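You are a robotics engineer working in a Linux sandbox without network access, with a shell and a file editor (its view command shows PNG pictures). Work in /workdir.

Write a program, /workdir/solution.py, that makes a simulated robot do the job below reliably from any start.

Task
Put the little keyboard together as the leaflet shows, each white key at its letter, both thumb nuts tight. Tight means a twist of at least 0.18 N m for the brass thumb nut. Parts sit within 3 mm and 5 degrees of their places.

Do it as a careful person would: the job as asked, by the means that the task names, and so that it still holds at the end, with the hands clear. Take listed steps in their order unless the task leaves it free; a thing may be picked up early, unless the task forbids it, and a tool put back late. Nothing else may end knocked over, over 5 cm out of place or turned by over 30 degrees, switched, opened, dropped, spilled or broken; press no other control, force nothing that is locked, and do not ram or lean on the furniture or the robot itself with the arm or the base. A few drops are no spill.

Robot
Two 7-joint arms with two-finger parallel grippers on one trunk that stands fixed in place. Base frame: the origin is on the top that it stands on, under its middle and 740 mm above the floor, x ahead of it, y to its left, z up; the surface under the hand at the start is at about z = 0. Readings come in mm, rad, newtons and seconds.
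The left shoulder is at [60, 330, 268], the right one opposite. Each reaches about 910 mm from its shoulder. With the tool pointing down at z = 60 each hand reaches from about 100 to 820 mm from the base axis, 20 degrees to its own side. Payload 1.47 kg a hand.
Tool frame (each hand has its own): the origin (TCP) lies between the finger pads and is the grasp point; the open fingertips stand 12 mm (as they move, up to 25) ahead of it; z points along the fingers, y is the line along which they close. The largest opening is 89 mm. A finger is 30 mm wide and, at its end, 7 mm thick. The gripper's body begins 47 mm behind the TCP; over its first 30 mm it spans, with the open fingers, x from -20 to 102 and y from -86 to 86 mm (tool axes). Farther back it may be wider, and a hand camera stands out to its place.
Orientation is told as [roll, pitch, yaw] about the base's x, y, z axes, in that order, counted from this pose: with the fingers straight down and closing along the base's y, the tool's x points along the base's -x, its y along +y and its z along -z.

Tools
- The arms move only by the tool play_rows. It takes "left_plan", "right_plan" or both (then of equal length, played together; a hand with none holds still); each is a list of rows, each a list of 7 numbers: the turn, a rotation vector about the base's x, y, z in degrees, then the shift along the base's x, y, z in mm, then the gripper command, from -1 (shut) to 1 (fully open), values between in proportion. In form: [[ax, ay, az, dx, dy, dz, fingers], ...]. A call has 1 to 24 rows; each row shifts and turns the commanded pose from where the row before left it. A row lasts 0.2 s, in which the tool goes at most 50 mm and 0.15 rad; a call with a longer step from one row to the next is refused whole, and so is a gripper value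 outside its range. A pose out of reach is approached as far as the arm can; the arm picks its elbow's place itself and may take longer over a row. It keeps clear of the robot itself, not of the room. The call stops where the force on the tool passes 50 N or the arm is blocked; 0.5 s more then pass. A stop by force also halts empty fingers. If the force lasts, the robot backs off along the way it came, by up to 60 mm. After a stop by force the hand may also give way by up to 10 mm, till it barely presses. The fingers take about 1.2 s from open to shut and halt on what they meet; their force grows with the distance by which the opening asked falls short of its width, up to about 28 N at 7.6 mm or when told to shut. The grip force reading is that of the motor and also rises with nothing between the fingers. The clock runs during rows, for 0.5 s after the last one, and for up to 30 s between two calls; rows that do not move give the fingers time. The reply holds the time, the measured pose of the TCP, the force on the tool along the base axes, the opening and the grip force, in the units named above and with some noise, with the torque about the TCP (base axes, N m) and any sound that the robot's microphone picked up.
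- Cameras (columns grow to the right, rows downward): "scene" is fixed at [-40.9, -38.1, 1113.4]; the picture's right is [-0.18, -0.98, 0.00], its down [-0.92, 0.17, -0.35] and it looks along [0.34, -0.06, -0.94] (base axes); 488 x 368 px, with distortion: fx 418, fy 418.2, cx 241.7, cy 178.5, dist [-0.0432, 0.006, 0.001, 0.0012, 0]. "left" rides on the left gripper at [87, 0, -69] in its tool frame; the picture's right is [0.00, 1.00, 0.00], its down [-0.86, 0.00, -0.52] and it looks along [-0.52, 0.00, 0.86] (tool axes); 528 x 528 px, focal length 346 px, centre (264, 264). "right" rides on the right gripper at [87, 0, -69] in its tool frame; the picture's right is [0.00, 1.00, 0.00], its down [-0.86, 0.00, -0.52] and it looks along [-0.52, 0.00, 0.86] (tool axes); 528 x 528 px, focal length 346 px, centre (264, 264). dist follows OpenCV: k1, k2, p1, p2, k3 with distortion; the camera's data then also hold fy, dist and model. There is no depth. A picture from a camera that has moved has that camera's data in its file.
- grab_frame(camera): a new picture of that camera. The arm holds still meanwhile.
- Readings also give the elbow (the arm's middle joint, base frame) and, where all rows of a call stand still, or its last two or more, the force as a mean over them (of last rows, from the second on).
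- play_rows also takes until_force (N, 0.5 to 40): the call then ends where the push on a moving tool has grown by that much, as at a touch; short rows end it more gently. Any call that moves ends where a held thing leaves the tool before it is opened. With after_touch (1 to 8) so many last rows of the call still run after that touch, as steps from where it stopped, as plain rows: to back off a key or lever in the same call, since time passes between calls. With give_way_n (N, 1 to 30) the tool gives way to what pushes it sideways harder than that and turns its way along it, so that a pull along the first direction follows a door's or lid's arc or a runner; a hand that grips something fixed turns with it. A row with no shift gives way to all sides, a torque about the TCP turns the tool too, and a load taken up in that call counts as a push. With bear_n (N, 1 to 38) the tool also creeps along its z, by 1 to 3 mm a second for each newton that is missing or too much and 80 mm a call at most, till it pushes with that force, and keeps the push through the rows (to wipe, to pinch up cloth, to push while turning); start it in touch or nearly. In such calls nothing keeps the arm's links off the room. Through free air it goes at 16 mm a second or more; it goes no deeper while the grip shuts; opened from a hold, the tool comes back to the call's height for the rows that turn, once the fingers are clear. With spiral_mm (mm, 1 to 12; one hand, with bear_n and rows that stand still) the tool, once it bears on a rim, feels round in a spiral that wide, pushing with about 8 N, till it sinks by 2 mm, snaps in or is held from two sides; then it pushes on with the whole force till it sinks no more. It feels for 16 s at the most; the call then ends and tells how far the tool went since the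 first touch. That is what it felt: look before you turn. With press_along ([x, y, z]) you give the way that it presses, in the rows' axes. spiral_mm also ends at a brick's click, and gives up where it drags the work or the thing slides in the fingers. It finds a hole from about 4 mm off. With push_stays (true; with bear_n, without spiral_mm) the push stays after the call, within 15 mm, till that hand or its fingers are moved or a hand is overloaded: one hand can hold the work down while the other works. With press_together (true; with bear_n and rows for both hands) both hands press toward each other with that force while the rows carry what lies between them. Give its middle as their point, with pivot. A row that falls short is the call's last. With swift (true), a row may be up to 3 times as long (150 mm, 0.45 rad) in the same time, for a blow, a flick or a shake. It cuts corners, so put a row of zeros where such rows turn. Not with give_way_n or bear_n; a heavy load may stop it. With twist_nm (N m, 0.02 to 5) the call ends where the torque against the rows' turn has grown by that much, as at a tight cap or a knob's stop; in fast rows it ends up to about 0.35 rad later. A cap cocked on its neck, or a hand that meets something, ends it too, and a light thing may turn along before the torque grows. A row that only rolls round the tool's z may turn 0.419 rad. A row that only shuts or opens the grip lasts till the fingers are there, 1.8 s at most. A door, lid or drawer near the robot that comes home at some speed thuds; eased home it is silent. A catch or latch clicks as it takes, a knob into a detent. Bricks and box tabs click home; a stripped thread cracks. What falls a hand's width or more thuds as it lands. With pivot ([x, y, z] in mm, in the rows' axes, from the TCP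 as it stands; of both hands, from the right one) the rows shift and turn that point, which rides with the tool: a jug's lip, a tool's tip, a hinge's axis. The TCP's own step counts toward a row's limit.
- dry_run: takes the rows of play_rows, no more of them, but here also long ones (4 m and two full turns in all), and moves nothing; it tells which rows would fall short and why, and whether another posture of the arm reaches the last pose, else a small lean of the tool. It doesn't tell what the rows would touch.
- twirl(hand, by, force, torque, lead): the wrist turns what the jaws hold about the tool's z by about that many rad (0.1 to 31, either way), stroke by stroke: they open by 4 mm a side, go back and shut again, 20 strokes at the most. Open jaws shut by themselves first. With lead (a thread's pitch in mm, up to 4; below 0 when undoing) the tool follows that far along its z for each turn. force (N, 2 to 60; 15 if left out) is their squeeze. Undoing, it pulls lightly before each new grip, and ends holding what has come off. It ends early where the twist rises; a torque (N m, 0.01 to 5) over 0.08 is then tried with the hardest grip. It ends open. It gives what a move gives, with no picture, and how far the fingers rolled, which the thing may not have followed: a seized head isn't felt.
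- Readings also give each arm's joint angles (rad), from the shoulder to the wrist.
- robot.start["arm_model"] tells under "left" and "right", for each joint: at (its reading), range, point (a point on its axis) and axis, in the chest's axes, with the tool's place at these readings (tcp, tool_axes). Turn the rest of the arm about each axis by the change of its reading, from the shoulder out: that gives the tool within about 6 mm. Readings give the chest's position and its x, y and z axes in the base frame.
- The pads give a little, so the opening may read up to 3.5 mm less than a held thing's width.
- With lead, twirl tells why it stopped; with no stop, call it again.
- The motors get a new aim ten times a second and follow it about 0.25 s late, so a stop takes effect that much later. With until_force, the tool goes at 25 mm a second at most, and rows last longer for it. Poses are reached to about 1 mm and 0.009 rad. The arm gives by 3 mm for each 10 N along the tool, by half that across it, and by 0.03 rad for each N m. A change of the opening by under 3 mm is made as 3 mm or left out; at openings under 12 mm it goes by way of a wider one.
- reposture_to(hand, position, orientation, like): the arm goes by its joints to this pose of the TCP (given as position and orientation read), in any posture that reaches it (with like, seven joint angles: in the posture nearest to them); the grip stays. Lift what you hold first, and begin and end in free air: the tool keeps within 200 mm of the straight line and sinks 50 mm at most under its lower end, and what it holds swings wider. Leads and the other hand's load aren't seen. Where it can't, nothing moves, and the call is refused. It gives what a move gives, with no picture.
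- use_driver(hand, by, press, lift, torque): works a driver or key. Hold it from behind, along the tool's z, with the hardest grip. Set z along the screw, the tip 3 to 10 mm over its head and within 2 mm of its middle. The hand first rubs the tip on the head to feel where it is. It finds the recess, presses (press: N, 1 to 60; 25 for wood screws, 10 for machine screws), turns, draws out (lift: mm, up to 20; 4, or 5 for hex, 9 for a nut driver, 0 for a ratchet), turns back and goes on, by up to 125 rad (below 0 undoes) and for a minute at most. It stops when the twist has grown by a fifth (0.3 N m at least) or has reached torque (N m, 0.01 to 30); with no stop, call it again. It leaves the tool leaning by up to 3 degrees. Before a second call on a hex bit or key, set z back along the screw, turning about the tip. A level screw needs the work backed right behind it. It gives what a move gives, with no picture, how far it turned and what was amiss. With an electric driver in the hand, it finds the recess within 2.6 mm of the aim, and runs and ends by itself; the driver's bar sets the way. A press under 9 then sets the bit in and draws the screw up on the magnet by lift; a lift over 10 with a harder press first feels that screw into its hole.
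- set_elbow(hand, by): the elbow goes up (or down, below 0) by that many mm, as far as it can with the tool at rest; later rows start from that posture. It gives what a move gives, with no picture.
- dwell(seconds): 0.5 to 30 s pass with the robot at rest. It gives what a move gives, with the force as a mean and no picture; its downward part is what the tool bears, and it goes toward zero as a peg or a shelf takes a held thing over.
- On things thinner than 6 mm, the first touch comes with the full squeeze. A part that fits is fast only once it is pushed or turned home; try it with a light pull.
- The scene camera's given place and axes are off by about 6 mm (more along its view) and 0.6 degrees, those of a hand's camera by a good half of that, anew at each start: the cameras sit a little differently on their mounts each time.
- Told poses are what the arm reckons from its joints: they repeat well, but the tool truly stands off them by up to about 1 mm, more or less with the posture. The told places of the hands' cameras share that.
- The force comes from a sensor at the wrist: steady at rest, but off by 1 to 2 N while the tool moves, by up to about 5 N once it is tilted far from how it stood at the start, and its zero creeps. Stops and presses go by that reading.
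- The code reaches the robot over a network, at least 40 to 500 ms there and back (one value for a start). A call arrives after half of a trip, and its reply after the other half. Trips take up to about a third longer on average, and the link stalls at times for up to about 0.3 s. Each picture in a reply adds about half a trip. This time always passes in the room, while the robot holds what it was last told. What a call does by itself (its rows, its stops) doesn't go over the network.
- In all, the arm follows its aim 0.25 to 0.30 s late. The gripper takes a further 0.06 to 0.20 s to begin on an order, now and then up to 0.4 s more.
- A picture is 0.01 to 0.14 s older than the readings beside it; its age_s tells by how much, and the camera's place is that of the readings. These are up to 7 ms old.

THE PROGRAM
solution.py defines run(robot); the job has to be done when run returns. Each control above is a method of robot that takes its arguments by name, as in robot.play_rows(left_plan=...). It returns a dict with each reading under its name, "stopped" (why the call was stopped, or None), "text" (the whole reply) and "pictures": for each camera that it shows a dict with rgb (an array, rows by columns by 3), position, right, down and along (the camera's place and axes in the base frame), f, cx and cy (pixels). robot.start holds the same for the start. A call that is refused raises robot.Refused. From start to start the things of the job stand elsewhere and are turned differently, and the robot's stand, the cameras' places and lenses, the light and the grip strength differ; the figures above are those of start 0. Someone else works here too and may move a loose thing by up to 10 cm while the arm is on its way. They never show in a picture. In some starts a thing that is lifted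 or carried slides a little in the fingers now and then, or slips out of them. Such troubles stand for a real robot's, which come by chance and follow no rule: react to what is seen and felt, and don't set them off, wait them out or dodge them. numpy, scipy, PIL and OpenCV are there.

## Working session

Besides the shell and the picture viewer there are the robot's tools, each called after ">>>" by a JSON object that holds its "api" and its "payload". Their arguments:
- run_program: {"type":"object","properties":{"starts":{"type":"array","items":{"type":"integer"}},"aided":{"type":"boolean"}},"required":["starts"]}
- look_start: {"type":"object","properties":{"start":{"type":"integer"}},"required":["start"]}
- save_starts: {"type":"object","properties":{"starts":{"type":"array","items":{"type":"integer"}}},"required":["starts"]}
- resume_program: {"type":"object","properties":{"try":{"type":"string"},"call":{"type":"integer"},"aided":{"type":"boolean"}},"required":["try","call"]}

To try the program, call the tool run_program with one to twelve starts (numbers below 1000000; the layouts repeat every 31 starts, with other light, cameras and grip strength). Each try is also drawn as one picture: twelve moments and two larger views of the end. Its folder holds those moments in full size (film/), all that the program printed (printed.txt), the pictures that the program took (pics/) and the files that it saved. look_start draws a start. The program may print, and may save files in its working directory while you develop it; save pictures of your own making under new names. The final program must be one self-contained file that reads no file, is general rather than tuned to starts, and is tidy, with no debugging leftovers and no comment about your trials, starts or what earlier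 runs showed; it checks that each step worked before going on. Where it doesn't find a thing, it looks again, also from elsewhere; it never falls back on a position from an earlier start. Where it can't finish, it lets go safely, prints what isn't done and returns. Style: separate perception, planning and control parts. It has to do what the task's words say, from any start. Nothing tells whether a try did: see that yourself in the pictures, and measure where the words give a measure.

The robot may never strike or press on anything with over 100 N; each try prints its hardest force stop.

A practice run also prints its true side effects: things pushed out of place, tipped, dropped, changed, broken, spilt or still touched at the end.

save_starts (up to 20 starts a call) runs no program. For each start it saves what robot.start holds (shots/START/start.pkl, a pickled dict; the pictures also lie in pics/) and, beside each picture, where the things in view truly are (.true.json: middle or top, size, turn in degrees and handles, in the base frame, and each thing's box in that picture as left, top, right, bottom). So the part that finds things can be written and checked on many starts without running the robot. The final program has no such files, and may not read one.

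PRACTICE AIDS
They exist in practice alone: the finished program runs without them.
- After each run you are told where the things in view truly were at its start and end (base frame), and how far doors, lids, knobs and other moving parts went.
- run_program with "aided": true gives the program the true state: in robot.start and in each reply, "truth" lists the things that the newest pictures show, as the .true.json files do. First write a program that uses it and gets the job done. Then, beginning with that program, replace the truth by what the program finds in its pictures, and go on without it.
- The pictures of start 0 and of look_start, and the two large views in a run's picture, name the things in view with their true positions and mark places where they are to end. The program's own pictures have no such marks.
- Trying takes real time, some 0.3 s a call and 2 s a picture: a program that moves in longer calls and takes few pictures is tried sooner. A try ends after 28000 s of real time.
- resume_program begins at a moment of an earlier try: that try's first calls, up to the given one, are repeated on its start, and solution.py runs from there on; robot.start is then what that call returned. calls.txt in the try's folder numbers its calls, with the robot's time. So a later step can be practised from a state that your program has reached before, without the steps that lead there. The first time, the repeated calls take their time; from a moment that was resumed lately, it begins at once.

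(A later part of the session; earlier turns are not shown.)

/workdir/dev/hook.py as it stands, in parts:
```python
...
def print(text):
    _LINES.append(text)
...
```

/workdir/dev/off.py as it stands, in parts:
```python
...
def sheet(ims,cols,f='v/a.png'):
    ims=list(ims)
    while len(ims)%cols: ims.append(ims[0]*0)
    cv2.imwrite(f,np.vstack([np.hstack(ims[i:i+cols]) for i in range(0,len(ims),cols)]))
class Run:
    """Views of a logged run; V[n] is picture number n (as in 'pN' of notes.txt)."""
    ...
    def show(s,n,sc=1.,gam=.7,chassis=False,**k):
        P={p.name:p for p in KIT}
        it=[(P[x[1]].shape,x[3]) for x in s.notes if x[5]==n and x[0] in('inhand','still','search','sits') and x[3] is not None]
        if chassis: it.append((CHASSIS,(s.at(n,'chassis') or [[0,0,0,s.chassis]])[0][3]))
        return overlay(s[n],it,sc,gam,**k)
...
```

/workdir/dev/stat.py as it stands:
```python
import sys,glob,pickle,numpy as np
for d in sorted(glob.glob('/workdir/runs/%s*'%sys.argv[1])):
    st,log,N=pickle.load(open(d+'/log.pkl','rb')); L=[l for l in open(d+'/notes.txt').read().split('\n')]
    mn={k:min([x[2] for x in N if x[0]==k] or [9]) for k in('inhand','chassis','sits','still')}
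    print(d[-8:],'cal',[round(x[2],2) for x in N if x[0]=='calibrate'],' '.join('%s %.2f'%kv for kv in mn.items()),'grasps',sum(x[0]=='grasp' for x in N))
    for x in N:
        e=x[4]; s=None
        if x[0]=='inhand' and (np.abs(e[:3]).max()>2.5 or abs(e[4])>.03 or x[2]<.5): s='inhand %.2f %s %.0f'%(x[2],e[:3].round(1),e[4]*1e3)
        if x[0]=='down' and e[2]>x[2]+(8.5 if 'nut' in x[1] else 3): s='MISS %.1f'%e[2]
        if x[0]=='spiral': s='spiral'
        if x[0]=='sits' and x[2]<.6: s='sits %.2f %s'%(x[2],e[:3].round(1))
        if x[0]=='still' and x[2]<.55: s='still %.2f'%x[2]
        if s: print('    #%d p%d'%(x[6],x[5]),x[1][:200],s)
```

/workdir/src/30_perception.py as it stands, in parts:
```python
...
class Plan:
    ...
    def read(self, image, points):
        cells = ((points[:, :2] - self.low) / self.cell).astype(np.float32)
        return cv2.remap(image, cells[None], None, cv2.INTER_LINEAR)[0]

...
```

>>> {"api": "run_program", "payload": {"starts": [190,191,196,198,207,209,195,187,201,204,211,214]}}

```text
start 190: the program ran to its end; ended at 1146 s after 591 calls; force stops 0; side effects: none; picture: runs/013_start190/film.png
truly, at the start (base frame, mm): keyboard chassis middle [445.0, 150.0, 40.0], turned -90.0 degrees; low c white key middle [501.0, 489.0, 20.0], turned -88.0 degrees; d white key middle [326.0, 442.0, 20.0], turned -91.0 degrees; e white key middle [501.0, 377.0, 20.0], turned -89.0 degrees; f white key middle [328.0, 583.0, 20.0], turned -83.0 degrees; g white key middle [321.0, 377.0, 20.0], turned -88.0 degrees; a white key middle [501.0, 433.0, 20.0], turned -92.0 degrees; b white key middle [294.0, 527.0, 20.0], turned -97.0 degrees; high c white key middle [494.0, 604.0, 20.0], turned -132.0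 degrees; black key middle [493.0, -65.0, 26.0], turned -88.0 degrees; black key middle [493.0, -110.0, 26.0], turned -91.0 degrees; black key middle [623.0, -152.0, 10.0], turned -6.0 degrees; black key middle [502.0, -193.0, 26.0], turned 130.0 degrees; black key middle [570.0, -277.0, 26.0], turned 94.0 degrees; pitch wheel middle [343.0, -284.0, 36.0], turned 123.0 degrees; modulation wheel middle [216.0, -165.0, 15.0], turned 12.0 degrees
truly, at the end (base frame, mm): keyboard chassis middle [445.0, 150.0, 40.0], turned -90.0 degrees; low c white key middle [447.0, 198.0, 38.0], turned -90.0 degrees; d white key middle [447.0, 175.0, 38.0], turned -90.0 degrees; e white key middle [448.0, 151.0, 38.0], turned -90.0 degrees; f white key middle [447.0, 128.0, 38.0], turned -90.0 degrees; g white key middle [448.0, 104.0, 38.0], turned -90.0 degrees; a white key middle [447.0, 81.0, 38.0], turned -90.0 degrees; b white key middle [447.0, 57.0, 38.0], turned -90.0 degrees; high c white key middle [447.0, 34.0, 38.0], turned -90.0 degrees; black key middle [470.0, 92.0, 44.0], turned -90.0 degrees; black key middle [471.0, 120.0, 44.0], turned -90.0 degrees; black key middle [471.0, 66.0, 44.0], turned -91.0 degrees; black key middle [471.0, 189.0, 44.0], turned -90.0 degrees; black key middle [472.0, 161.0, 44.0], turned -90.0 degrees; pitch wheel middle [405.0, 282.0, 53.0], turned 90.0 degrees; modulation wheel middle [405.0, 246.0, 53.0], turned -90.0 degrees
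white key C: it is no longer where it was
The keyboard is put together.
calls 591 pics 164 real 3079 cpu 96

start 191: the program ran to its end; ended at 1257 s after 578 calls; force stops 0; side effects: none; picture: runs/013_start191/film.png
truly, at the start (base frame, mm): keyboard chassis middle [445.0, -250.0, 40.0], turned -90.0 degrees; low c white key middle [500.0, 89.0, 20.0], turned -88.0 degrees; d white key middle [320.0, 33.0, 20.0], turned -92.0 degrees; e white key middle [500.0, -23.0, 20.0], turned -89.0 degrees; f white key middle [320.0, 145.0, 20.0], turned -91.0 degrees; g white key middle [320.0, -23.0, 20.0], turned -88.0 degrees; a white key middle [519.0, 33.0, 20.0], turned -91.0 degrees; b white key middle [320.0, 89.0, 20.0], turned -89.0 degrees; high c white key middle [451.0, 195.0, 20.0], turned 86.0 degrees; black key middle [493.0, -465.0, 26.0], turned -88.0 degrees; black key middle [493.0, -510.0, 26.0], turned -91.0 degrees; black key middle [613.0, -559.0, 12.0], turned 0.0 degrees; black key middle [493.0, -600.0, 26.0], turned -92.0 degrees; black key middle [533.0, -686.0, 26.0], turned -122.0 degrees; modulation wheel middle [371.0, -511.0, 36.0], turned -79.0 degrees; hinge cover middle [306.0, -301.0, 20.0], turned 94.0 degrees
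truly, at the end (base frame, mm): keyboard chassis middle [445.0, -250.0, 40.0], turned -90.0 degrees; low c white key middle [447.0, -202.0, 38.0], turned -90.0 degrees; d white key middle [448.0, -225.0, 38.0], turned -90.0 degrees; e white key middle [447.0, -248.0, 38.0], turned -90.0 degrees; f white key middle [447.0, -272.0, 38.0], turned -90.0 degrees; g white key middle [447.0, -295.0, 38.0], turned -90.0 degrees; a white key middle [447.0, -319.0, 38.0], turned -90.0 degrees; b white key middle [447.0, -342.0, 38.0], turned -90.0 degrees; high c white key middle [446.0, -366.0, 38.0], turned -90.0 degrees; black key middle [471.0, -281.0, 44.0], turned -90.0 degrees; black key middle [471.0, -238.0, 44.0], turned -90.0 degrees; black key middle [471.0, -211.0, 44.0], turned -90.0 degrees; black key middle [470.0, -307.0, 44.0], turned -91.0 degrees; black key middle [470.0, -334.0, 44.0], turned -90.0 degrees; pitch wheel middle [405.0, -118.0, 53.0], turned -90.0 degrees; modulation wheel middle [405.0, -155.0, 53.0], turned -91.0 degrees
The keyboard is put together.
calls 578 pics 166 real 3226 cpu 109

start 196: the program ran to its end; ended at 1153 s after 589 calls; force stops 0; side effects: none; picture: runs/013_start196/film.png
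truly, at the start (base frame, mm): keyboard chassis middle [445.0, 200.0, 40.0], turned -90.0 degrees; low c white key middle [501.0, 539.0, 20.0], turned -88.0 degrees; d white key middle [321.0, 483.0, 20.0], turned -92.0 degrees; e white key middle [501.0, 427.0, 20.0], turned -89.0 degrees; f white key middle [278.0, 644.0, 20.0], turned 140.0 degrees; g white key middle [321.0, 427.0, 20.0], turned -88.0 degrees; a white key middle [501.0, 483.0, 20.0], turned -92.0 degrees; b white key middle [321.0, 539.0, 20.0], turned -89.0 degrees; high c white key middle [471.0, 633.0, 20.0], turned -77.0 degrees; black key middle [493.0, -15.0, 26.0], turned -88.0 degrees; black key middle [493.0, -60.0, 26.0], turned -91.0 degrees; black key middle [538.0, -100.0, 26.0], turned -93.0 degrees; black key middle [502.0, -152.0, 26.0], turned 104.0 degrees; black key middle [511.0, -225.0, 26.0], turned 95.0 degrees; pitch wheel middle [418.0, -207.0, 36.0], turned 165.0 degrees; modulation wheel middle [353.0, -135.0, 36.0], turned -14.0 degrees
truly, at the end (base frame, mm): keyboard chassis middle [445.0, 200.0, 40.0], turned -90.0 degrees; low c white key middle [448.0, 249.0, 38.0], turned -90.0 degrees; d white key middle [447.0, 225.0, 38.0], turned -90.0 degrees; e white key middle [447.0, 201.0, 38.0], turned -90.0 degrees; f white key middle [447.0, 178.0, 38.0], turned -90.0 degrees; g white key middle [447.0, 154.0, 38.0], turned -90.0 degrees; a white key middle [447.0, 130.0, 38.0], turned -90.0 degrees; b white key middle [447.0, 107.0, 38.0], turned -90.0 degrees; high c white key middle [447.0, 83.0, 38.0], turned -90.0 degrees; black key middle [471.0, 116.0, 44.0], turned -90.0 degrees; black key middle [472.0, 211.0, 44.0], turned -90.0 degrees; black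 key middle [470.0, 143.0, 44.0], turned -90.0 degrees; black key middle [471.0, 170.0, 44.0], turned -90.0 degrees; black key middle [471.0, 239.0, 44.0], turned -90.0 degrees; pitch wheel middle [405.0, 332.0, 53.0], turned 90.0 degrees; modulation wheel middle [406.0, 295.0, 53.0], turned -90.0 degrees
white key C: it is no longer where it was
The keyboard is put together.
calls 589 pics 166 real 3062 cpu 98

start 198: the program ran to its end; ended at 1007 s after 512 calls; force stops 0; side effects: none; picture: runs/013_start198/film.png
truly, at the start (base frame, mm): keyboard chassis middle [395.0, -100.0, 40.0], turned -90.0 degrees; low c white key middle [451.0, 239.0, 20.0], turned -88.0 degrees; d white key middle [271.0, 183.0, 20.0], turned -92.0 degrees; e white key middle [451.0, 127.0, 20.0], turned -89.0 degrees; f white key middle [288.0, 310.0, 20.0], turned -93.0 degrees; g white key middle [271.0, 127.0, 20.0], turned -88.0 degrees; a white key middle [451.0, 183.0, 20.0], turned -92.0 degrees; b white key middle [271.0, 239.0, 20.0], turned -89.0 degrees; high c white key middle [457.0, 325.0, 20.0], turned 123.0 degrees; black key middle [443.0, -315.0, 26.0], turned -88.0 degrees; black key middle [443.0, -360.0, 26.0], turned -91.0 degrees; black key middle [443.0, -405.0, 26.0], turned -89.0 degrees; black key middle [443.0, -450.0, 26.0], turned -92.0 degrees; black key middle [416.0, -554.0, 26.0], turned 157.0 degrees; pitch wheel middle [308.0, -453.0, 36.0], turned 54.0 degrees; hinge cover middle [195.0, -57.0, 20.0], turned 49.0 degrees
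truly, at the end (base frame, mm): keyboard chassis middle [395.0, -100.0, 40.0], turned -90.0 degrees; low c white key middle [397.0, -52.0, 38.0], turned -91.0 degrees; d white key middle [398.0, -76.0, 38.0], turned -91.0 degrees; e white key middle [398.0, -99.0, 38.0], turned -90.0 degrees; f white key middle [398.0, -122.0, 38.0], turned -90.0 degrees; g white key middle [398.0, -146.0, 38.0], turned -90.0 degrees; a white key middle [397.0, -169.0, 38.0], turned -90.0 degrees; b white key middle [397.0, -193.0, 38.0], turned -90.0 degrees; high c white key middle [397.0, -216.0, 38.0], turned -90.0 degrees; black key middle [421.0, -157.0, 44.0], turned -91.0 degrees; black key middle [421.0, -90.0, 44.0], turned -90.0 degrees; black key middle [421.0, -131.0, 44.0], turned -90.0 degrees; black key middle [421.0, -184.0, 44.0], turned -90.0 degrees; black key middle [421.0, -61.0, 44.0], turned -90.0 degrees; pitch wheel middle [356.0, 32.0, 53.0], turned 90.0 degrees; modulation wheel middle [355.0, -5.0, 53.0], turned -90.0 degrees
The keyboard is put together.
calls 512 pics 152 real 2748 cpu 123

start 207: the program ran to its end; ended at 1252 s after 561 calls; force stops 0; side effects: none; picture: runs/013_start207/film.png
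truly, at the start (base frame, mm): keyboard chassis middle [445.0, 150.0, 40.0], turned -90.0 degrees; low c white key middle [501.0, 489.0, 20.0], turned -88.0 degrees; d white key middle [321.0, 433.0, 20.0], turned -92.0 degrees; e white key middle [501.0, 377.0, 20.0], turned -89.0 degrees; f white key middle [321.0, 545.0, 20.0], turned -91.0 degrees; g white key middle [321.0, 377.0, 20.0], turned -88.0 degrees; a white key middle [501.0, 433.0, 20.0], turned -92.0 degrees; b white key middle [321.0, 489.0, 20.0], turned -89.0 degrees; high c white key middle [433.0, 617.0, 14.0], turned -90.0 degrees; black key middle [493.0, -65.0, 26.0], turned -88.0 degrees; black key middle [494.0, -144.0, 26.0], turned 79.0 degrees; black key middle [586.0, -154.0, 26.0], turned -21.0 degrees; black key middle [482.0, -183.0, 26.0], turned 89.0 degrees; black key middle [471.0, -312.0, 24.0], turned -168.0 degrees; pitch wheel middle [363.0, -249.0, 36.0], turned -2.0 degrees; modulation wheel middle [315.0, -142.0, 36.0], turned -35.0 degrees
truly, at the end (base frame, mm): keyboard chassis middle [445.0, 150.0, 40.0], turned -90.0 degrees; low c white key middle [447.0, 198.0, 38.0], turned -90.0 degrees; d white key middle [447.0, 175.0, 38.0], turned -90.0 degrees; e white key middle [448.0, 151.0, 38.0], turned -90.0 degrees; f white key middle [447.0, 128.0, 38.0], turned -90.0 degrees; g white key middle [448.0, 105.0, 38.0], turned -90.0 degrees; a white key middle [447.0, 81.0, 38.0], turned -90.0 degrees; b white key middle [448.0, 58.0, 38.0], turned -90.0 degrees; high c white key middle [447.0, 33.0, 38.0], turned -90.0 degrees; black key middle [471.0, 93.0, 44.0], turned -90.0 degrees; black key middle [471.0, 161.0, 44.0], turned -90.0 degrees; black key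 middle [471.0, 66.0, 44.0], turned -90.0 degrees; black key middle [471.0, 120.0, 44.0], turned -90.0 degrees; black key middle [471.0, 189.0, 44.0], turned -90.0 degrees; pitch wheel middle [404.0, 282.0, 53.0], turned -90.0 degrees; modulation wheel middle [405.0, 245.0, 53.0], turned -90.0 degrees
white key F: it is no longer where it was
The keyboard is put together.
calls 561 pics 160 real 3378 cpu 124

start 209: the program ran to its end; ended at 1486 s after 694 calls; force stops 0; side effects: none; picture: runs/013_start209/film.png
truly, at the start (base frame, mm): keyboard chassis middle [445.0, -150.0, 40.0], turned -90.0 degrees; low c white key middle [427.0, 211.0, 20.0], turned -82.0 degrees; d white key middle [321.0, 133.0, 20.0], turned -92.0 degrees; e white key middle [501.0, 77.0, 20.0], turned -89.0 degrees; f white key middle [297.0, 267.0, 20.0], turned -92.0 degrees; g white key middle [321.0, 77.0, 20.0], turned -88.0 degrees; a white key middle [534.0, 143.0, 20.0], turned -83.0 degrees; b white key middle [243.0, 199.0, 20.0], turned 86.0 degrees; high c white key middle [473.0, 324.0, 14.0], turned -45.0 degrees; black key middle [493.0, -365.0, 26.0], turned -88.0 degrees; black key middle [488.0, -397.0, 26.0], turned 85.0 degrees; black key middle [478.0, -476.0, 26.0], turned 58.0 degrees; black key middle [593.0, -531.0, 26.0], turned -152.0 degrees; black key middle [465.0, -550.0, 26.0], turned -65.0 degrees; pitch wheel middle [233.0, -437.0, 36.0], turned 20.0 degrees; modulation wheel middle [344.0, -577.0, 36.0], turned 0.0 degrees
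truly, at the end (base frame, mm): keyboard chassis middle [445.0, -150.0, 40.0], turned -90.0 degrees; low c white key middle [448.0, -101.0, 38.0], turned -90.0 degrees; d white key middle [447.0, -125.0, 38.0], turned -90.0 degrees; e white key middle [448.0, -149.0, 38.0], turned -90.0 degrees; f white key middle [448.0, -172.0, 38.0], turned -90.0 degrees; g white key middle [448.0, -195.0, 38.0], turned -90.0 degrees; a white key middle [447.0, -219.0, 38.0], turned -90.0 degrees; b white key middle [448.0, -243.0, 38.0], turned -90.0 degrees; high c white key middle [447.0, -266.0, 38.0], turned -90.0 degrees; black key middle [471.0, -234.0, 44.0], turned -90.0 degrees; black key middle [472.0, -207.0, 44.0], turned -90.0 degrees; black key middle [472.0, -139.0, 44.0], turned -91.0 degrees; black key middle [471.0, -180.0, 44.0], turned -90.0 degrees; black key middle [472.0, -112.0, 44.0], turned -90.0 degrees; pitch wheel middle [405.0, -18.0, 53.0], turned -90.0 degrees; modulation wheel middle [406.0, -54.0, 53.0], turned 90.0 degrees
white key E: it is no longer where it was
hinge cover: it does not go into its seat
The keyboard is put together.
calls 694 pics 205 real 3953 cpu 103

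start 195: the program ran to its end; ended at 1203 s after 551 calls; force stops 0; side effects: none; picture: runs/013_start195/film.png
truly, at the start (base frame, mm): keyboard chassis middle [480.0, -35.0, 40.0], turned 83.0 degrees; low c white key middle [501.0, 289.0, 20.0], turned -88.0 degrees; d white key middle [321.0, 233.0, 20.0], turned -92.0 degrees; e white key middle [501.0, 177.0, 20.0], turned -89.0 degrees; f white key middle [321.0, 345.0, 20.0], turned -91.0 degrees; g white key middle [321.0, 177.0, 20.0], turned -88.0 degrees; a white key middle [501.0, 233.0, 20.0], turned -92.0 degrees; b white key middle [321.0, 289.0, 20.0], turned -89.0 degrees; high c white key middle [506.0, 369.0, 20.0], turned -117.0 degrees; black key middle [517.0, -250.0, 26.0], turned -104.0 degrees; black key middle [493.0, -310.0, 26.0], turned -91.0 degrees; black key middle [504.0, -344.0, 26.0], turned 89.0 degrees; black key middle [516.0, -400.0, 26.0], turned 80.0 degrees; black key middle [497.0, -486.0, 26.0], turned -73.0 degrees; pitch wheel middle [240.0, -409.0, 36.0], turned -149.0 degrees; modulation wheel middle [342.0, -456.0, 36.0], turned 8.0 degrees
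truly, at the end (base frame, mm): keyboard chassis middle [480.0, -35.0, 40.0], turned 83.0 degrees; low c white key middle [471.0, -83.0, 38.0], turned 83.0 degrees; d white key middle [474.0, -60.0, 38.0], turned 82.0 degrees; e white key middle [477.0, -37.0, 38.0], turned 82.0 degrees; f white key middle [480.0, -13.0, 38.0], turned 82.0 degrees; g white key middle [482.0, 10.0, 38.0], turned 83.0 degrees; a white key middle [485.0, 34.0, 38.0], turned 83.0 degrees; b white key middle [490.0, 57.0, 38.0], turned 83.0 degrees; high c white key middle [493.0, 81.0, 38.0], turned 83.0 degrees; black key middle [461.0, 25.0, 44.0], turned 82.0 degrees; black key middle [457.0, -2.0, 44.0], turned 82.0 degrees; black key middle [464.0, 51.0, 44.0], turned 83.0 degrees; black key middle [449.0, -71.0, 44.0], turned 83.0 degrees; black key middle [452.0, -43.0, 44.0], turned 83.0 degrees; pitch wheel middle [502.0, -170.0, 53.0], turned -97.0 degrees; modulation wheel middle [507.0, -134.0, 53.0], turned 83.0 degrees
The keyboard is put together.
calls 551 pics 157 real 2991 cpu 92

start 187: the program ran to its end; ended at 1081 s after 506 calls; force stops 0; side effects: none; picture: runs/013_start187/film.png
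truly, at the start (base frame, mm): keyboard chassis middle [445.0, 150.0, 40.0], turned -90.0 degrees; low c white key middle [500.0, 489.0, 20.0], turned -88.0 degrees; d white key middle [320.0, 433.0, 20.0], turned -92.0 degrees; e white key middle [501.0, 377.0, 20.0], turned -89.0 degrees; f white key middle [274.0, 571.0, 20.0], turned 67.0 degrees; g white key middle [320.0, 377.0, 20.0], turned -88.0 degrees; a white key middle [500.0, 433.0, 20.0], turned -92.0 degrees; b white key middle [320.0, 489.0, 20.0], turned -89.0 degrees; high c white key middle [461.0, 590.0, 20.0], turned -84.0 degrees; black key middle [435.0, -47.0, 26.0], turned -94.0 degrees; black key middle [493.0, -110.0, 26.0], turned -91.0 degrees; black key middle [493.0, -155.0, 26.0], turned -89.0 degrees; black key middle [493.0, -200.0, 26.0], turned -92.0 degrees; black key middle [495.0, -305.0, 25.0], turned -29.0 degrees; pitch wheel middle [275.0, -60.0, 36.0], turned 76.0 degrees; hinge cover middle [265.0, 118.0, 20.0], turned 81.0 degrees
truly, at the end (base frame, mm): keyboard chassis middle [445.0, 150.0, 40.0], turned -90.0 degrees; low c white key middle [448.0, 199.0, 38.0], turned -90.0 degrees; d white key middle [447.0, 175.0, 38.0], turned -90.0 degrees; e white key middle [448.0, 152.0, 38.0], turned -90.0 degrees; f white key middle [447.0, 128.0, 38.0], turned -90.0 degrees; g white key middle [447.0, 105.0, 38.0], turned -90.0 degrees; a white key middle [448.0, 81.0, 38.0], turned -90.0 degrees; b white key middle [448.0, 58.0, 38.0], turned -90.0 degrees; high c white key middle [448.0, 34.0, 38.0], turned -90.0 degrees; black key middle [471.0, 66.0, 44.0], turned -90.0 degrees; black key middle [472.0, 162.0, 44.0], turned -90.0 degrees; black key middle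 [470.0, 120.0, 44.0], turned -90.0 degrees; black key middle [472.0, 189.0, 44.0], turned -90.0 degrees; black key middle [471.0, 93.0, 44.0], turned -90.0 degrees; pitch wheel middle [405.0, 281.0, 53.0], turned 90.0 degrees; modulation wheel middle [404.0, 246.0, 53.0], turned -90.0 degrees
The keyboard is put together.
calls 506 pics 151 real 2979 cpu 99

start 201: the program ran to its end; ended at 1204 s after 533 calls; force stops 1, the hardest at 50 N; side effects: none; picture: runs/013_start201/film.png
truly, at the start (base frame, mm): keyboard chassis middle [445.0, 50.0, 40.0], turned -90.0 degrees; low c white key middle [445.0, 379.0, 20.0], turned 86.0 degrees; d white key middle [321.0, 333.0, 20.0], turned -92.0 degrees; e white key middle [501.0, 277.0, 20.0], turned -89.0 degrees; f white key middle [367.0, 463.0, 20.0], turned -80.0 degrees; g white key middle [321.0, 277.0, 20.0], turned -88.0 degrees; a white key middle [501.0, 333.0, 20.0], turned -92.0 degrees; b white key middle [243.0, 398.0, 20.0], turned 81.0 degrees; high c white key middle [521.0, 489.0, 20.0], turned -129.0 degrees; black key middle [493.0, -165.0, 26.0], turned -88.0 degrees; black key middle [493.0, -210.0, 26.0], turned -91.0 degrees; black key middle [493.0, -255.0, 26.0], turned -89.0 degrees; black key middle [493.0, -300.0, 26.0], turned -92.0 degrees; black key middle [501.0, -379.0, 26.0], turned 24.0 degrees; pitch wheel middle [402.0, -320.0, 36.0], turned -6.0 degrees; modulation wheel middle [370.0, -175.0, 36.0], turned -90.0 degrees
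truly, at the end (base frame, mm): keyboard chassis middle [445.0, 50.0, 40.0], turned -90.0 degrees; low c white key middle [448.0, 99.0, 38.0], turned -90.0 degrees; d white key middle [447.0, 75.0, 38.0], turned -91.0 degrees; e white key middle [448.0, 51.0, 38.0], turned -90.0 degrees; f white key middle [447.0, 28.0, 38.0], turned -90.0 degrees; g white key middle [447.0, 5.0, 38.0], turned -90.0 degrees; a white key middle [447.0, -19.0, 38.0], turned -90.0 degrees; b white key middle [447.0, -43.0, 38.0], turned -90.0 degrees; high c white key middle [447.0, -67.0, 38.0], turned -90.0 degrees; black key middle [471.0, -34.0, 44.0], turned -90.0 degrees; black key middle [471.0, -8.0, 44.0], turned -90.0 degrees; black key middle [471.0, 61.0, 44.0], turned -90.0 degrees; black key middle [471.0, 19.0, 44.0], turned -90.0 degrees; black key middle [471.0, 88.0, 44.0], turned -90.0 degrees; pitch wheel middle [405.0, 181.0, 53.0], turned -90.0 degrees; modulation wheel middle [405.0, 145.0, 53.0], turned -90.0 degrees
The keyboard is put together.
calls 533 pics 153 real 2913 cpu 89

start 204: the program ran to its end; ended at 1762 s after 1134 calls; force stops 0; side effects: none; picture: runs/013_start204/film.png
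truly, at the start (base frame, mm): keyboard chassis middle [443.0, 134.0, 40.0], turned 86.0 degrees; low c white key middle [501.0, 489.0, 20.0], turned -88.0 degrees; d white key middle [321.0, 433.0, 20.0], turned -92.0 degrees; e white key middle [501.0, 377.0, 20.0], turned -89.0 degrees; f white key middle [256.0, 592.0, 21.0], turned 29.0 degrees; g white key middle [321.0, 377.0, 20.0], turned -88.0 degrees; a white key middle [501.0, 433.0, 20.0], turned -92.0 degrees; b white key middle [321.0, 489.0, 20.0], turned -89.0 degrees; high c white key middle [500.0, 599.0, 20.0], turned 119.0 degrees; black key middle [493.0, -65.0, 26.0], turned -88.0 degrees; black key middle [470.0, -105.0, 26.0], turned -79.0 degrees; black key middle [493.0, -155.0, 26.0], turned -89.0 degrees; black key middle [574.0, -193.0, 26.0], turned -81.0 degrees; black key middle [451.0, -247.0, 26.0], turned -1.0 degrees; pitch wheel middle [373.0, -210.0, 36.0], turned -110.0 degrees; modulation wheel middle [279.0, -247.0, 36.0], turned 107.0 degrees
truly, at the end (base frame, mm): keyboard chassis middle [443.0, 134.0, 40.0], turned 86.0 degrees; low c white key middle [437.0, 86.0, 38.0], turned 86.0 degrees; d white key middle [439.0, 109.0, 38.0], turned 86.0 degrees; e white key middle [441.0, 132.0, 38.0], turned 86.0 degrees; f white key middle [442.0, 156.0, 38.0], turned 86.0 degrees; g white key middle [444.0, 180.0, 38.0], turned 86.0 degrees; a white key middle [446.0, 203.0, 38.0], turned 86.0 degrees; b white key middle [447.0, 226.0, 38.0], turned 86.0 degrees; high c white key middle [500.0, 599.0, 20.0], turned 119.0 degrees; black key middle [493.0, -65.0, 26.0], turned -88.0 degrees; black key middle [470.0, -105.0, 26.0], turned -79.0 degrees; black key middle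 [493.0, -155.0, 26.0], turned -89.0 degrees; black key middle [574.0, -193.0, 26.0], turned -81.0 degrees; black key middle [451.0, -247.0, 26.0], turned -1.0 degrees; pitch wheel middle [373.0, -210.0, 36.0], turned -110.0 degrees; modulation wheel middle [279.0, -247.0, 36.0], turned 107.0 degrees
white key C': it is nowhere to be seen
Stopped: the white key C' could not be put in its place
Not in place: white key C', black key 1, black key 2, black key 3, black key 4, black key 5, pitch wheel, modu
calls 1134 pics 481 real 3249 cpu 458

start 211: the program ran to its end; ended at 1077 s after 508 calls; force stops 0; side effects: none; picture: runs/013_start211/film.png
truly, at the start (base frame, mm): keyboard chassis middle [480.0, -157.0, 40.0], turned 85.0 degrees; low c white key middle [501.0, 189.0, 20.0], turned -88.0 degrees; d white key middle [321.0, 133.0, 20.0], turned -92.0 degrees; e white key middle [501.0, 77.0, 20.0], turned -89.0 degrees; f white key middle [332.0, 289.0, 20.0], turned 117.0 degrees; g white key middle [321.0, 77.0, 20.0], turned -88.0 degrees; a white key middle [501.0, 133.0, 20.0], turned -92.0 degrees; b white key middle [321.0, 189.0, 20.0], turned -89.0 degrees; high c white key middle [492.0, 294.0, 20.0], turned -151.0 degrees; black key middle [493.0, -365.0, 26.0], turned -88.0 degrees; black key middle [493.0, -410.0, 26.0], turned -91.0 degrees; black key middle [493.0, -455.0, 26.0], turned -89.0 degrees; black key middle [493.0, -500.0, 26.0], turned -92.0 degrees; black key middle [546.0, -532.0, 26.0], turned -87.0 degrees; pitch wheel middle [362.0, -595.0, 36.0], turned -94.0 degrees; modulation wheel middle [280.0, -550.0, 36.0], turned -173.0 degrees
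truly, at the end (base frame, mm): keyboard chassis middle [480.0, -157.0, 40.0], turned 85.0 degrees; d white key middle [475.0, -182.0, 38.0], turned 85.0 degrees; e white key middle [478.0, -159.0, 38.0], turned 85.0 degrees; f white key middle [479.0, -135.0, 38.0], turned 85.0 degrees; g white key middle [481.0, -112.0, 38.0], turned 85.0 degrees; a white key middle [483.0, -88.0, 38.0], turned 85.0 degrees; b white key middle [485.0, -65.0, 38.0], turned 85.0 degrees; high c white key middle [487.0, -41.0, 38.0], turned 85.0 degrees; black key middle [461.0, -71.0, 44.0], turned 85.0 degrees; black key middle [453.0, -166.0, 44.0], turned 85.0 degrees; black key middle [458.0, -98.0, 44.0], turned 85.0 degrees; black key middle [456.0, -125.0, 44.0], turned 85.0 degrees; black key middle [451.0, -194.0, 44.0], turned 85.0 degrees; hinge cover middle [413.0, -117.0, 48.0], turned 85.0 degrees; red jack lead middle [347.0, 348.0, 3.0]; orange jack plug middle [198.0, 400.0, 7.0], turned -90.0 degrees
The keyboard is put together.
calls 508 pics 154 real 2981 cpu 95

start 214: the program ran to its end; ended at 1072 s after 544 calls; force stops 0; side effects: none; picture: runs/013_start214/film.png
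truly, at the start (base frame, mm): keyboard chassis middle [445.0, 200.0, 40.0], turned -90.0 degrees; low c white key middle [501.0, 539.0, 20.0], turned -88.0 degrees; d white key middle [333.0, 490.0, 20.0], turned 96.0 degrees; e white key middle [501.0, 427.0, 20.0], turned -89.0 degrees; f white key middle [357.0, 642.0, 20.0], turned 83.0 degrees; g white key middle [321.0, 427.0, 20.0], turned -88.0 degrees; a white key middle [501.0, 483.0, 20.0], turned -92.0 degrees; b white key middle [321.0, 539.0, 20.0], turned -89.0 degrees; high c white key middle [521.0, 636.0, 20.0], turned 48.0 degrees; black key middle [493.0, -15.0, 26.0], turned -88.0 degrees; black key middle [543.0, -53.0, 26.0], turned 78.0 degrees; black key middle [493.0, -105.0, 26.0], turned -89.0 degrees; black key middle [493.0, -150.0, 26.0], turned -92.0 degrees; black key middle [475.0, -255.0, 26.0], turned -142.0 degrees; pitch wheel middle [404.0, -160.0, 36.0], turned 180.0 degrees; modulation wheel middle [301.0, -200.0, 36.0], turned 122.0 degrees
truly, at the end (base frame, mm): keyboard chassis middle [445.0, 200.0, 40.0], turned -90.0 degrees; low c white key middle [448.0, 249.0, 38.0], turned -90.0 degrees; d white key middle [447.0, 225.0, 38.0], turned -90.0 degrees; e white key middle [448.0, 201.0, 38.0], turned -90.0 degrees; f white key middle [447.0, 178.0, 38.0], turned -90.0 degrees; g white key middle [447.0, 155.0, 38.0], turned -90.0 degrees; a white key middle [448.0, 131.0, 38.0], turned -90.0 degrees; b white key middle [447.0, 106.0, 38.0], turned -90.0 degrees; high c white key middle [447.0, 84.0, 38.0], turned -90.0 degrees; black key middle [472.0, 211.0, 44.0], turned -90.0 degrees; black key middle [471.0, 169.0, 44.0], turned -90.0 degrees; black key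 middle [471.0, 142.0, 44.0], turned -90.0 degrees; black key middle [471.0, 115.0, 44.0], turned -90.0 degrees; black key middle [472.0, 239.0, 44.0], turned -90.0 degrees; pitch wheel middle [405.0, 332.0, 53.0], turned 89.0 degrees; modulation wheel middle [406.0, 296.0, 53.0], turned 90.0 degrees
The keyboard is put together.
calls 544 pics 159 real 3109 cpu 134
```

```bash
cd /workdir; python3 dev/stat.py 013 | cut -c1-110; grep -n "C'" runs/013_start204/notes.txt | head -20 | cut -c1-130; grep -n -B6 -A4 "passed its limit" runs/013_start201/notes.txt | cut -c1-200
```

```text
start187 cal [0.36, 0.4] inhand 0.66 chassis 0.72 sits 0.67 still 0.75 grasps 18
    #74 p26 white key D inhand 0.78 [ 1.   0.1 -3.7] 22
    #222 p69 white key C' MISS 16.9
    #228 p72 white key C' MISS 16.7
    #401 p123 modulation wheel inhand 0.69 [2.4 0.1 2.6] 0
start190 cal [0.25, 0.27] inhand 0.67 chassis 0.78 sits 0.77 still 0.11 grasps 23
    #44 p18 white key C still 0.11
    #132 p43 white key F inhand 0.79 [0.3 0.1 2.6] -1
    #351 p105 black key 4 inhand 0.77 [ 1.7 -0.3 -3.1] 48
start191 cal [0.29, 0.25] inhand 0.72 chassis 0.80 sits 0.78 still 0.72 grasps 22
    #96 p33 white key E inhand 0.79 [ 0.6 -0.   3.9] -2
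    #168 p52 white key G MISS 18.5
    #325 p94 black key 1 inhand 0.72 [ 2.7  0.1 -0.3] 29
    #532 p155 t: 881.5
left_position: [320.1, 330.1, 279.5]
left_orientation: [-0.002, 0.0, 3.14]
left_contact_force: [0.0, -1.1, 0.0]
left_mean force: [-0.06, -1.07, 0.0]
left_torque: [0.15, -0.01, -0.01]
left_ope spiral
start195 cal [0.33, 0.3] inhand 0.68 chassis 0.78 sits 0.60 still 0.79 grasps 21
    #408 p120 pitch wheel inhand 0.68 [-0.5 -0.  -3.3] 0
    #549 p157 thumb nut 1 sits 0.60 [0.3 0.2 0.2]
start196 cal [0.32, 0.27] inhand 0.72 chassis 0.76 sits 0.77 still 0.15 grasps 22
    #44 p18 white key C still 0.15
    #489 p139 modulation wheel MISS 8.3
    #490 p140 modulation wheel inhand 0.72 [ 0.7 -0.   3.2] 0
start198 cal [0.45, 0.36] inhand 0.61 chassis 0.72 sits 0.64 still 0.67 grasps 19
    #198 p62 white key B MISS 16.1
    #374 p115 pitch wheel inhand 0.68 [-4.7 -0.   0.3] 0
    #466 p141 t: 650.4
left_position: [303.7, 419.7, 279.9]
left_orientation: [0.0, 0.0, -2.787]
left_contact_force: [-0.6, -0.1, -0.2]
left_mean force: [-0.42, 0.0, -0.27]
left_torque: [0.02, -0.09, 0.01]
left_ope spiral
start201 cal [0.31, 0.32] inhand 0.67 chassis 0.78 sits 0.78 still 0.77 grasps 20
start204 cal [0.34, 0.42] inhand 0.79 chassis 0.66 sits 0.82 still 0.87 grasps 9
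    #98 p33 white key E inhand 0.79 [ 0.4  0.1 -2.6] 15
start207 cal [0.34, 0.55] inhand 0.65 chassis 0.67 sits 0.68 still 0.09 grasps 21
    #116 p39 white key F still 0.09
    #509 p148 thumb nut 1 inhand 0.76 [ 0.9 -0.1  1.1] 110
    #514 p149 t: 854.2
left_position: [515.0, 222.3, 91.2]
left_orientation: [-0.002, -0.108, -3.14]
left_contact_force: [0.9, 0.6, 0.2]
left_mean force: [0.02, 0.77, 4.69]
left_torque: [-0.11, -0.03, 0.0]
left_ope spiral
    #515 p150 thumb nut 1 inhand 0.77 [-0.7  0.  -0.3] -51
    #544 p156 t: 1046.5
left_position: [513.5, 8.8, 91.9]
left_orientation: [-0.006, -0.002, 2.613]
left_contact_force: [-0.3, 0.4, 0.0]
left_mean force: [-2.06, 1.71, 4.04]
left_torque: [-0.05, -0.08, -0.05]
left_ spiral
start209 cal [0.32, 0.3] inhand 0.64 chassis 0.74 sits 0.75 still 0.11 grasps 25
    #92 p32 white key E still 0.11
    #262 p78 white key C' MISS 16.1
    #519 p151 hinge cover MISS 28.3
    #525 p154 hinge cover MISS 27.9
    #531 p157 hinge cover MISS 27.7
    #537 p160 hinge cover MISS 27.5
    #543 p163 hinge cover MISS 27.0
    #571 p169 hinge cover MISS 28.0
    #577 p172 hinge cover MISS 27.6
    #583 p175 hinge cover MISS 27.4
    #589 p178 hinge cover MISS 27.1
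    #595 p181 hinge cover MISS 26.7
    #677 p201 t: 1302.8
left_position: [314.2, 387.9, 279.9]
left_orientation: [-0.002, 0.002, -2.92]
left_contact_force: [0.4, -0.9, 0.8]
left_mean force: [0.35, -0.86, 0.76]
left_torque: [0.13, 0.07, 0.01]
left_o spiral
start211 cal [0.24, 0.44] inhand 0.72 chassis 0.74 sits 0.77 still 0.79 grasps 18
    #102 p34 white key E MISS 17.8
    #397 p121 modulation wheel MISS 4.9
    #425 p130 hinge cover MISS 9.4
    #426 p131 hinge cover inhand 0.73 [-0.6  0.1 -6.4] -78
    #431 p133 hinge cover MISS 27.5
    #462 p143 t: 709.6
left_position: [313.2, 388.4, 280.0]
left_orientation: [-0.002, 0.002, -2.917]
left_contact_force: [-0.3, 0.3, -0.8]
left_mean force: [-0.36, 0.5, -0.75]
left_torque: [-0.04, -0.05, 0.0]
left spiral
start214 cal [0.22, 0.36] inhand 0.70 chassis 0.77 sits 0.73 still 0.78 grasps 20
    #222 p69 white key C' MISS 17.5
    #253 p79 black key 1 MISS 3.9
    #254 p80 black key 1 inhand 0.73 [ 2.1 -0.  -1.8] 53
    #257 p82 black key 1 inhand 0.79 [-2.  -0.2  2.9] -20
    #399 p121 pitch wheel MISS 5.8
    #498 p148 t: 695.9
left_position: [514.8, 273.1, 92.8]
left_orientation: [-0.002, 0.024, 3.133]
left_contact_force: [0.3, 0.1, 1.1]
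left_mean force: [-0.4, -0.72, 5.68]
left_torque: [0.0, 0.01, 0.01]
left_openi spiral
10:  #36 p15 search white key C' 0.89 [501.2, 598.0, 19.0] yaw 118.5 tilt 1.5
113:  #252 p74 search white key C' 0.51 [499.9, 597.9, 21.0] yaw -61.4 tilt 179.9
114:  #256 p76 search white key C' 0.75 [501.1, 597.7, 17.1] yaw 118.8 tilt 4.1
115:  #260 p78 search white key C' 0.52 [499.1, 598.6, 18.4] yaw -61.4 tilt 179.5
117:  #280 p87 search white key C' 0.79 [501.6, 597.8, 19.9] yaw 118.6 tilt 2.3
118:  #284 p89 search white key C' 0.51 [499.8, 597.8, 20.6] yaw -61.4 tilt 179.8
120:  #306 p99 search white key C' 0.58 [501.6, 598.0, 16.8] yaw 118.5 tilt 1.9
121:  #306 p99 search white key C' 0.00 [421.9, -18.3, 68.8] yaw -3.9 tilt 89.6
122:  #310 p101 search white key C' 0.49 [498.6, 598.0, 18.3] yaw -61.4 tilt 179.5
124:  #330 p110 search white key C' 0.80 [501.7, 597.7, 18.0] yaw 118.6 tilt 2.7
125:  #334 p112 search white key C' 0.53 [499.8, 598.1, 20.6] yaw -61.4 tilt 180.0
127:  #356 p122 search white key C' 0.52 [500.0, 599.0, 28.9] yaw 51.9 tilt 87.5
128:  #356 p122 search white key C' 0.00 [423.1, -16.2, 69.0] yaw 20.5 tilt 92.1
129:white key C': it is nowhere to be seen
130:  #360 p124 search white key C' 0.54 [499.6, 597.9, 20.5] yaw -61.4 tilt 179.8
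131:  #364 p126 search white key C' 0.89 [500.3, 597.8, 22.5] yaw 118.6 tilt 3.4
132:  #368 p128 search white key C' 0.43 [499.5, 598.6, 20.9] yaw 123.1 tilt 91.9
134:  #388 p137 search white key C' 0.82 [501.1, 598.0, 18.7] yaw 118.7 tilt 2.6
135:  #392 p139 search white key C' 0.53 [499.7, 597.9, 20.8] yaw -61.4 tilt 180.0
137:  #414 p149 search white key C' 0.47 [499.6, 596.7, 28.9] yaw 122.9 tilt 122.7
18-  #36 p15 search hinge cover 0.86 [211.2, -35.6, 15.2] yaw 43.7 tilt 4.6
19-  #36 p15 search thumb nut 1 0.80 [301.8, -227.2, 19.9] yaw 8.6 tilt 2.9
20-  #36 p15 search thumb nut 2 0.74 [242.1, -166.3, 20.1] yaw -1.8 tilt 4.0
21-  #36 p15 search thumb nut 2 0.74 [242.1, -166.3, 20.1] yaw -1.8 tilt 4.0
22-  #40 p17 search white key C 0.93 [444.7, 379.3, 20.8] yaw 86.2 tilt 0.2
23-  #44 p18 still white key C 0.89 [444.4, 379.2, 20.1] yaw 86.3 tilt 0.0
24:  #45 stopped: stopped in row 9 (left hand): the force on the tool passed its limit a
25-  #46 p18 grasp white key C 13.60 [445.5, 374.2, 45.9] yaw -4.2 tilt 179.6
26-  #49 p19 inhand white key C 0.80 [444.4, 378.4, 109.7] yaw 85.6 tilt 0.5 d [0.3, -0.2, -0.2] [-2, -2, 4]
27-  #52 stopped: stopped in row 11 (left hand): the force on the tool changed by as muc
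28-  #60 p21 search white key C 0.93 [288.6, -108.7, 20.1] yaw 179.8 tilt 0.4
```

```bash
cd /workdir; cat > /tmp/t.py <<'EOF'
exec(open('dev/off.py').read())
R=Run(201)
for i in range(41,48):
    c,a,r=R.log[i]; print(i+1,c,str(a)[:150]); 
    if 'left_position' in r: print('    ',r['t'],r['left_position'],r['left_contact_force'],r['left_torque'],r['left_opening'],r['stopped'])
print(R.log[44][2]['text'][-600:])
R2=Run(204)
sheet([R2.show(73),R2.show(74),R.show(18),R.show(19)],2)
EOF
python3 /tmp/t.py
```

```text
42 play_rows {'left_plan': [[0.0, 0.0, 0.0, 0.0, 0.0, 0.0, -0.30112359550561796], [0.0, 0.0, 0.0, 0.0, 0.0, 0.0, -0.30112359550561796]]}
     105.2 [445.3, 374.9, 124.9] [0.2, -0.2, -0.1] [0.02, 0.04, 0.0] 31.2 None
43 play_rows {'left_plan': [[-0.06770756418861297, -0.009397450921194381, -0.08225220949679839, -0.1536012059763152, 0.027330168739950977, -24.596129382526023, -0.
     106.5 [444.4, 375.3, 75.7] [0.2, -0.1, 0.0] [0.01, 0.02, 0.0] 31.2 None
44 grab_frame {'camera': 'left'}
45 play_rows {'left_plan': [[0.026701118327176327, -0.003949696325834236, -0.005556783730086475, -0.013832543297515562, -0.052291096990902335, -3.6365522232742884,
     110.1 [445.3, 374.1, 45.8] [0.4, -0.1, 0.1] [0.01, 0.06, -0.01] 31.2 stopped in row 9 (left hand): the force on the tool passed its limit at 50 N (the readings are from after the stop); the commanded pose is now the measured one
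46 play_rows {'left_plan': [[0.0, 0.0, 0.0, 0.0, 0.0, 0.0, -1.0], [0.0, 0.0, 0.0, 0.0, 0.0, 0.0, -1.0]]}
     111.9 [445.5, 374.2, 45.9] [0.0, -0.3, 0.3] [0.03, 0.03, -0.01] 13.6 None
47 play_rows {'left_plan': [[0.0, 0.0, 0.0, 0.0, 0.0, 6.666666666666669, -1.0], [0.0, 0.0, 0.0, 0.0, 0.0, 6.666666666666669, -1.0], [0.0, 0.0, 0.0, 0.0, 0.0, 6.666
     113.3 [446.3, 373.7, 66.1] [0.2, -0.2, -0.4] [0.03, 0.01, -0.01] 13.6 None
48 play_rows {'left_plan': [[0.0, 0.0, 0.0, 0.0, 0.0, 22.959267606773135, -1.0], [0.0, 0.0, 0.0, 0.0, 0.0, 22.959267606773135, -1.0], [0.0, 0.0, 0.0, 0.0, 0.0, 22.
     114.7 [445.2, 374.0, 135.2] [0.4, 0.1, 0.1] [-0.03, 0.05, 0.0] 13.6 None
.004, -0.002, 2.67]
right_contact_force: [-0.1, -0.1, 0.3]
right_torque: [0.01, -0.02, 0.0]
right_opening: 88.8
right_grip_force: 0.0
right_joint angles: [-0.457, -0.77, -0.009, 2.531, -0.01, 1.384, 0.01]
right_elbow: [-89.2, -256.8, 514.9]
left joints allow a turn about the tool's z of: [2.793, -3.316]
chest position: [-0.0, 0.0, 268.2]
chest axes: [[1.0, 0.0, 0.0], [0.0, 1.0, 0.0], [0.0, 0.0, 1.0]]
stops so far: 1, the hardest at 50 N
stopped in row 9 (left hand): the force on the tool passed its limit at 50 N (the readings are from after the stop); the commanded pose is now the measured one
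```

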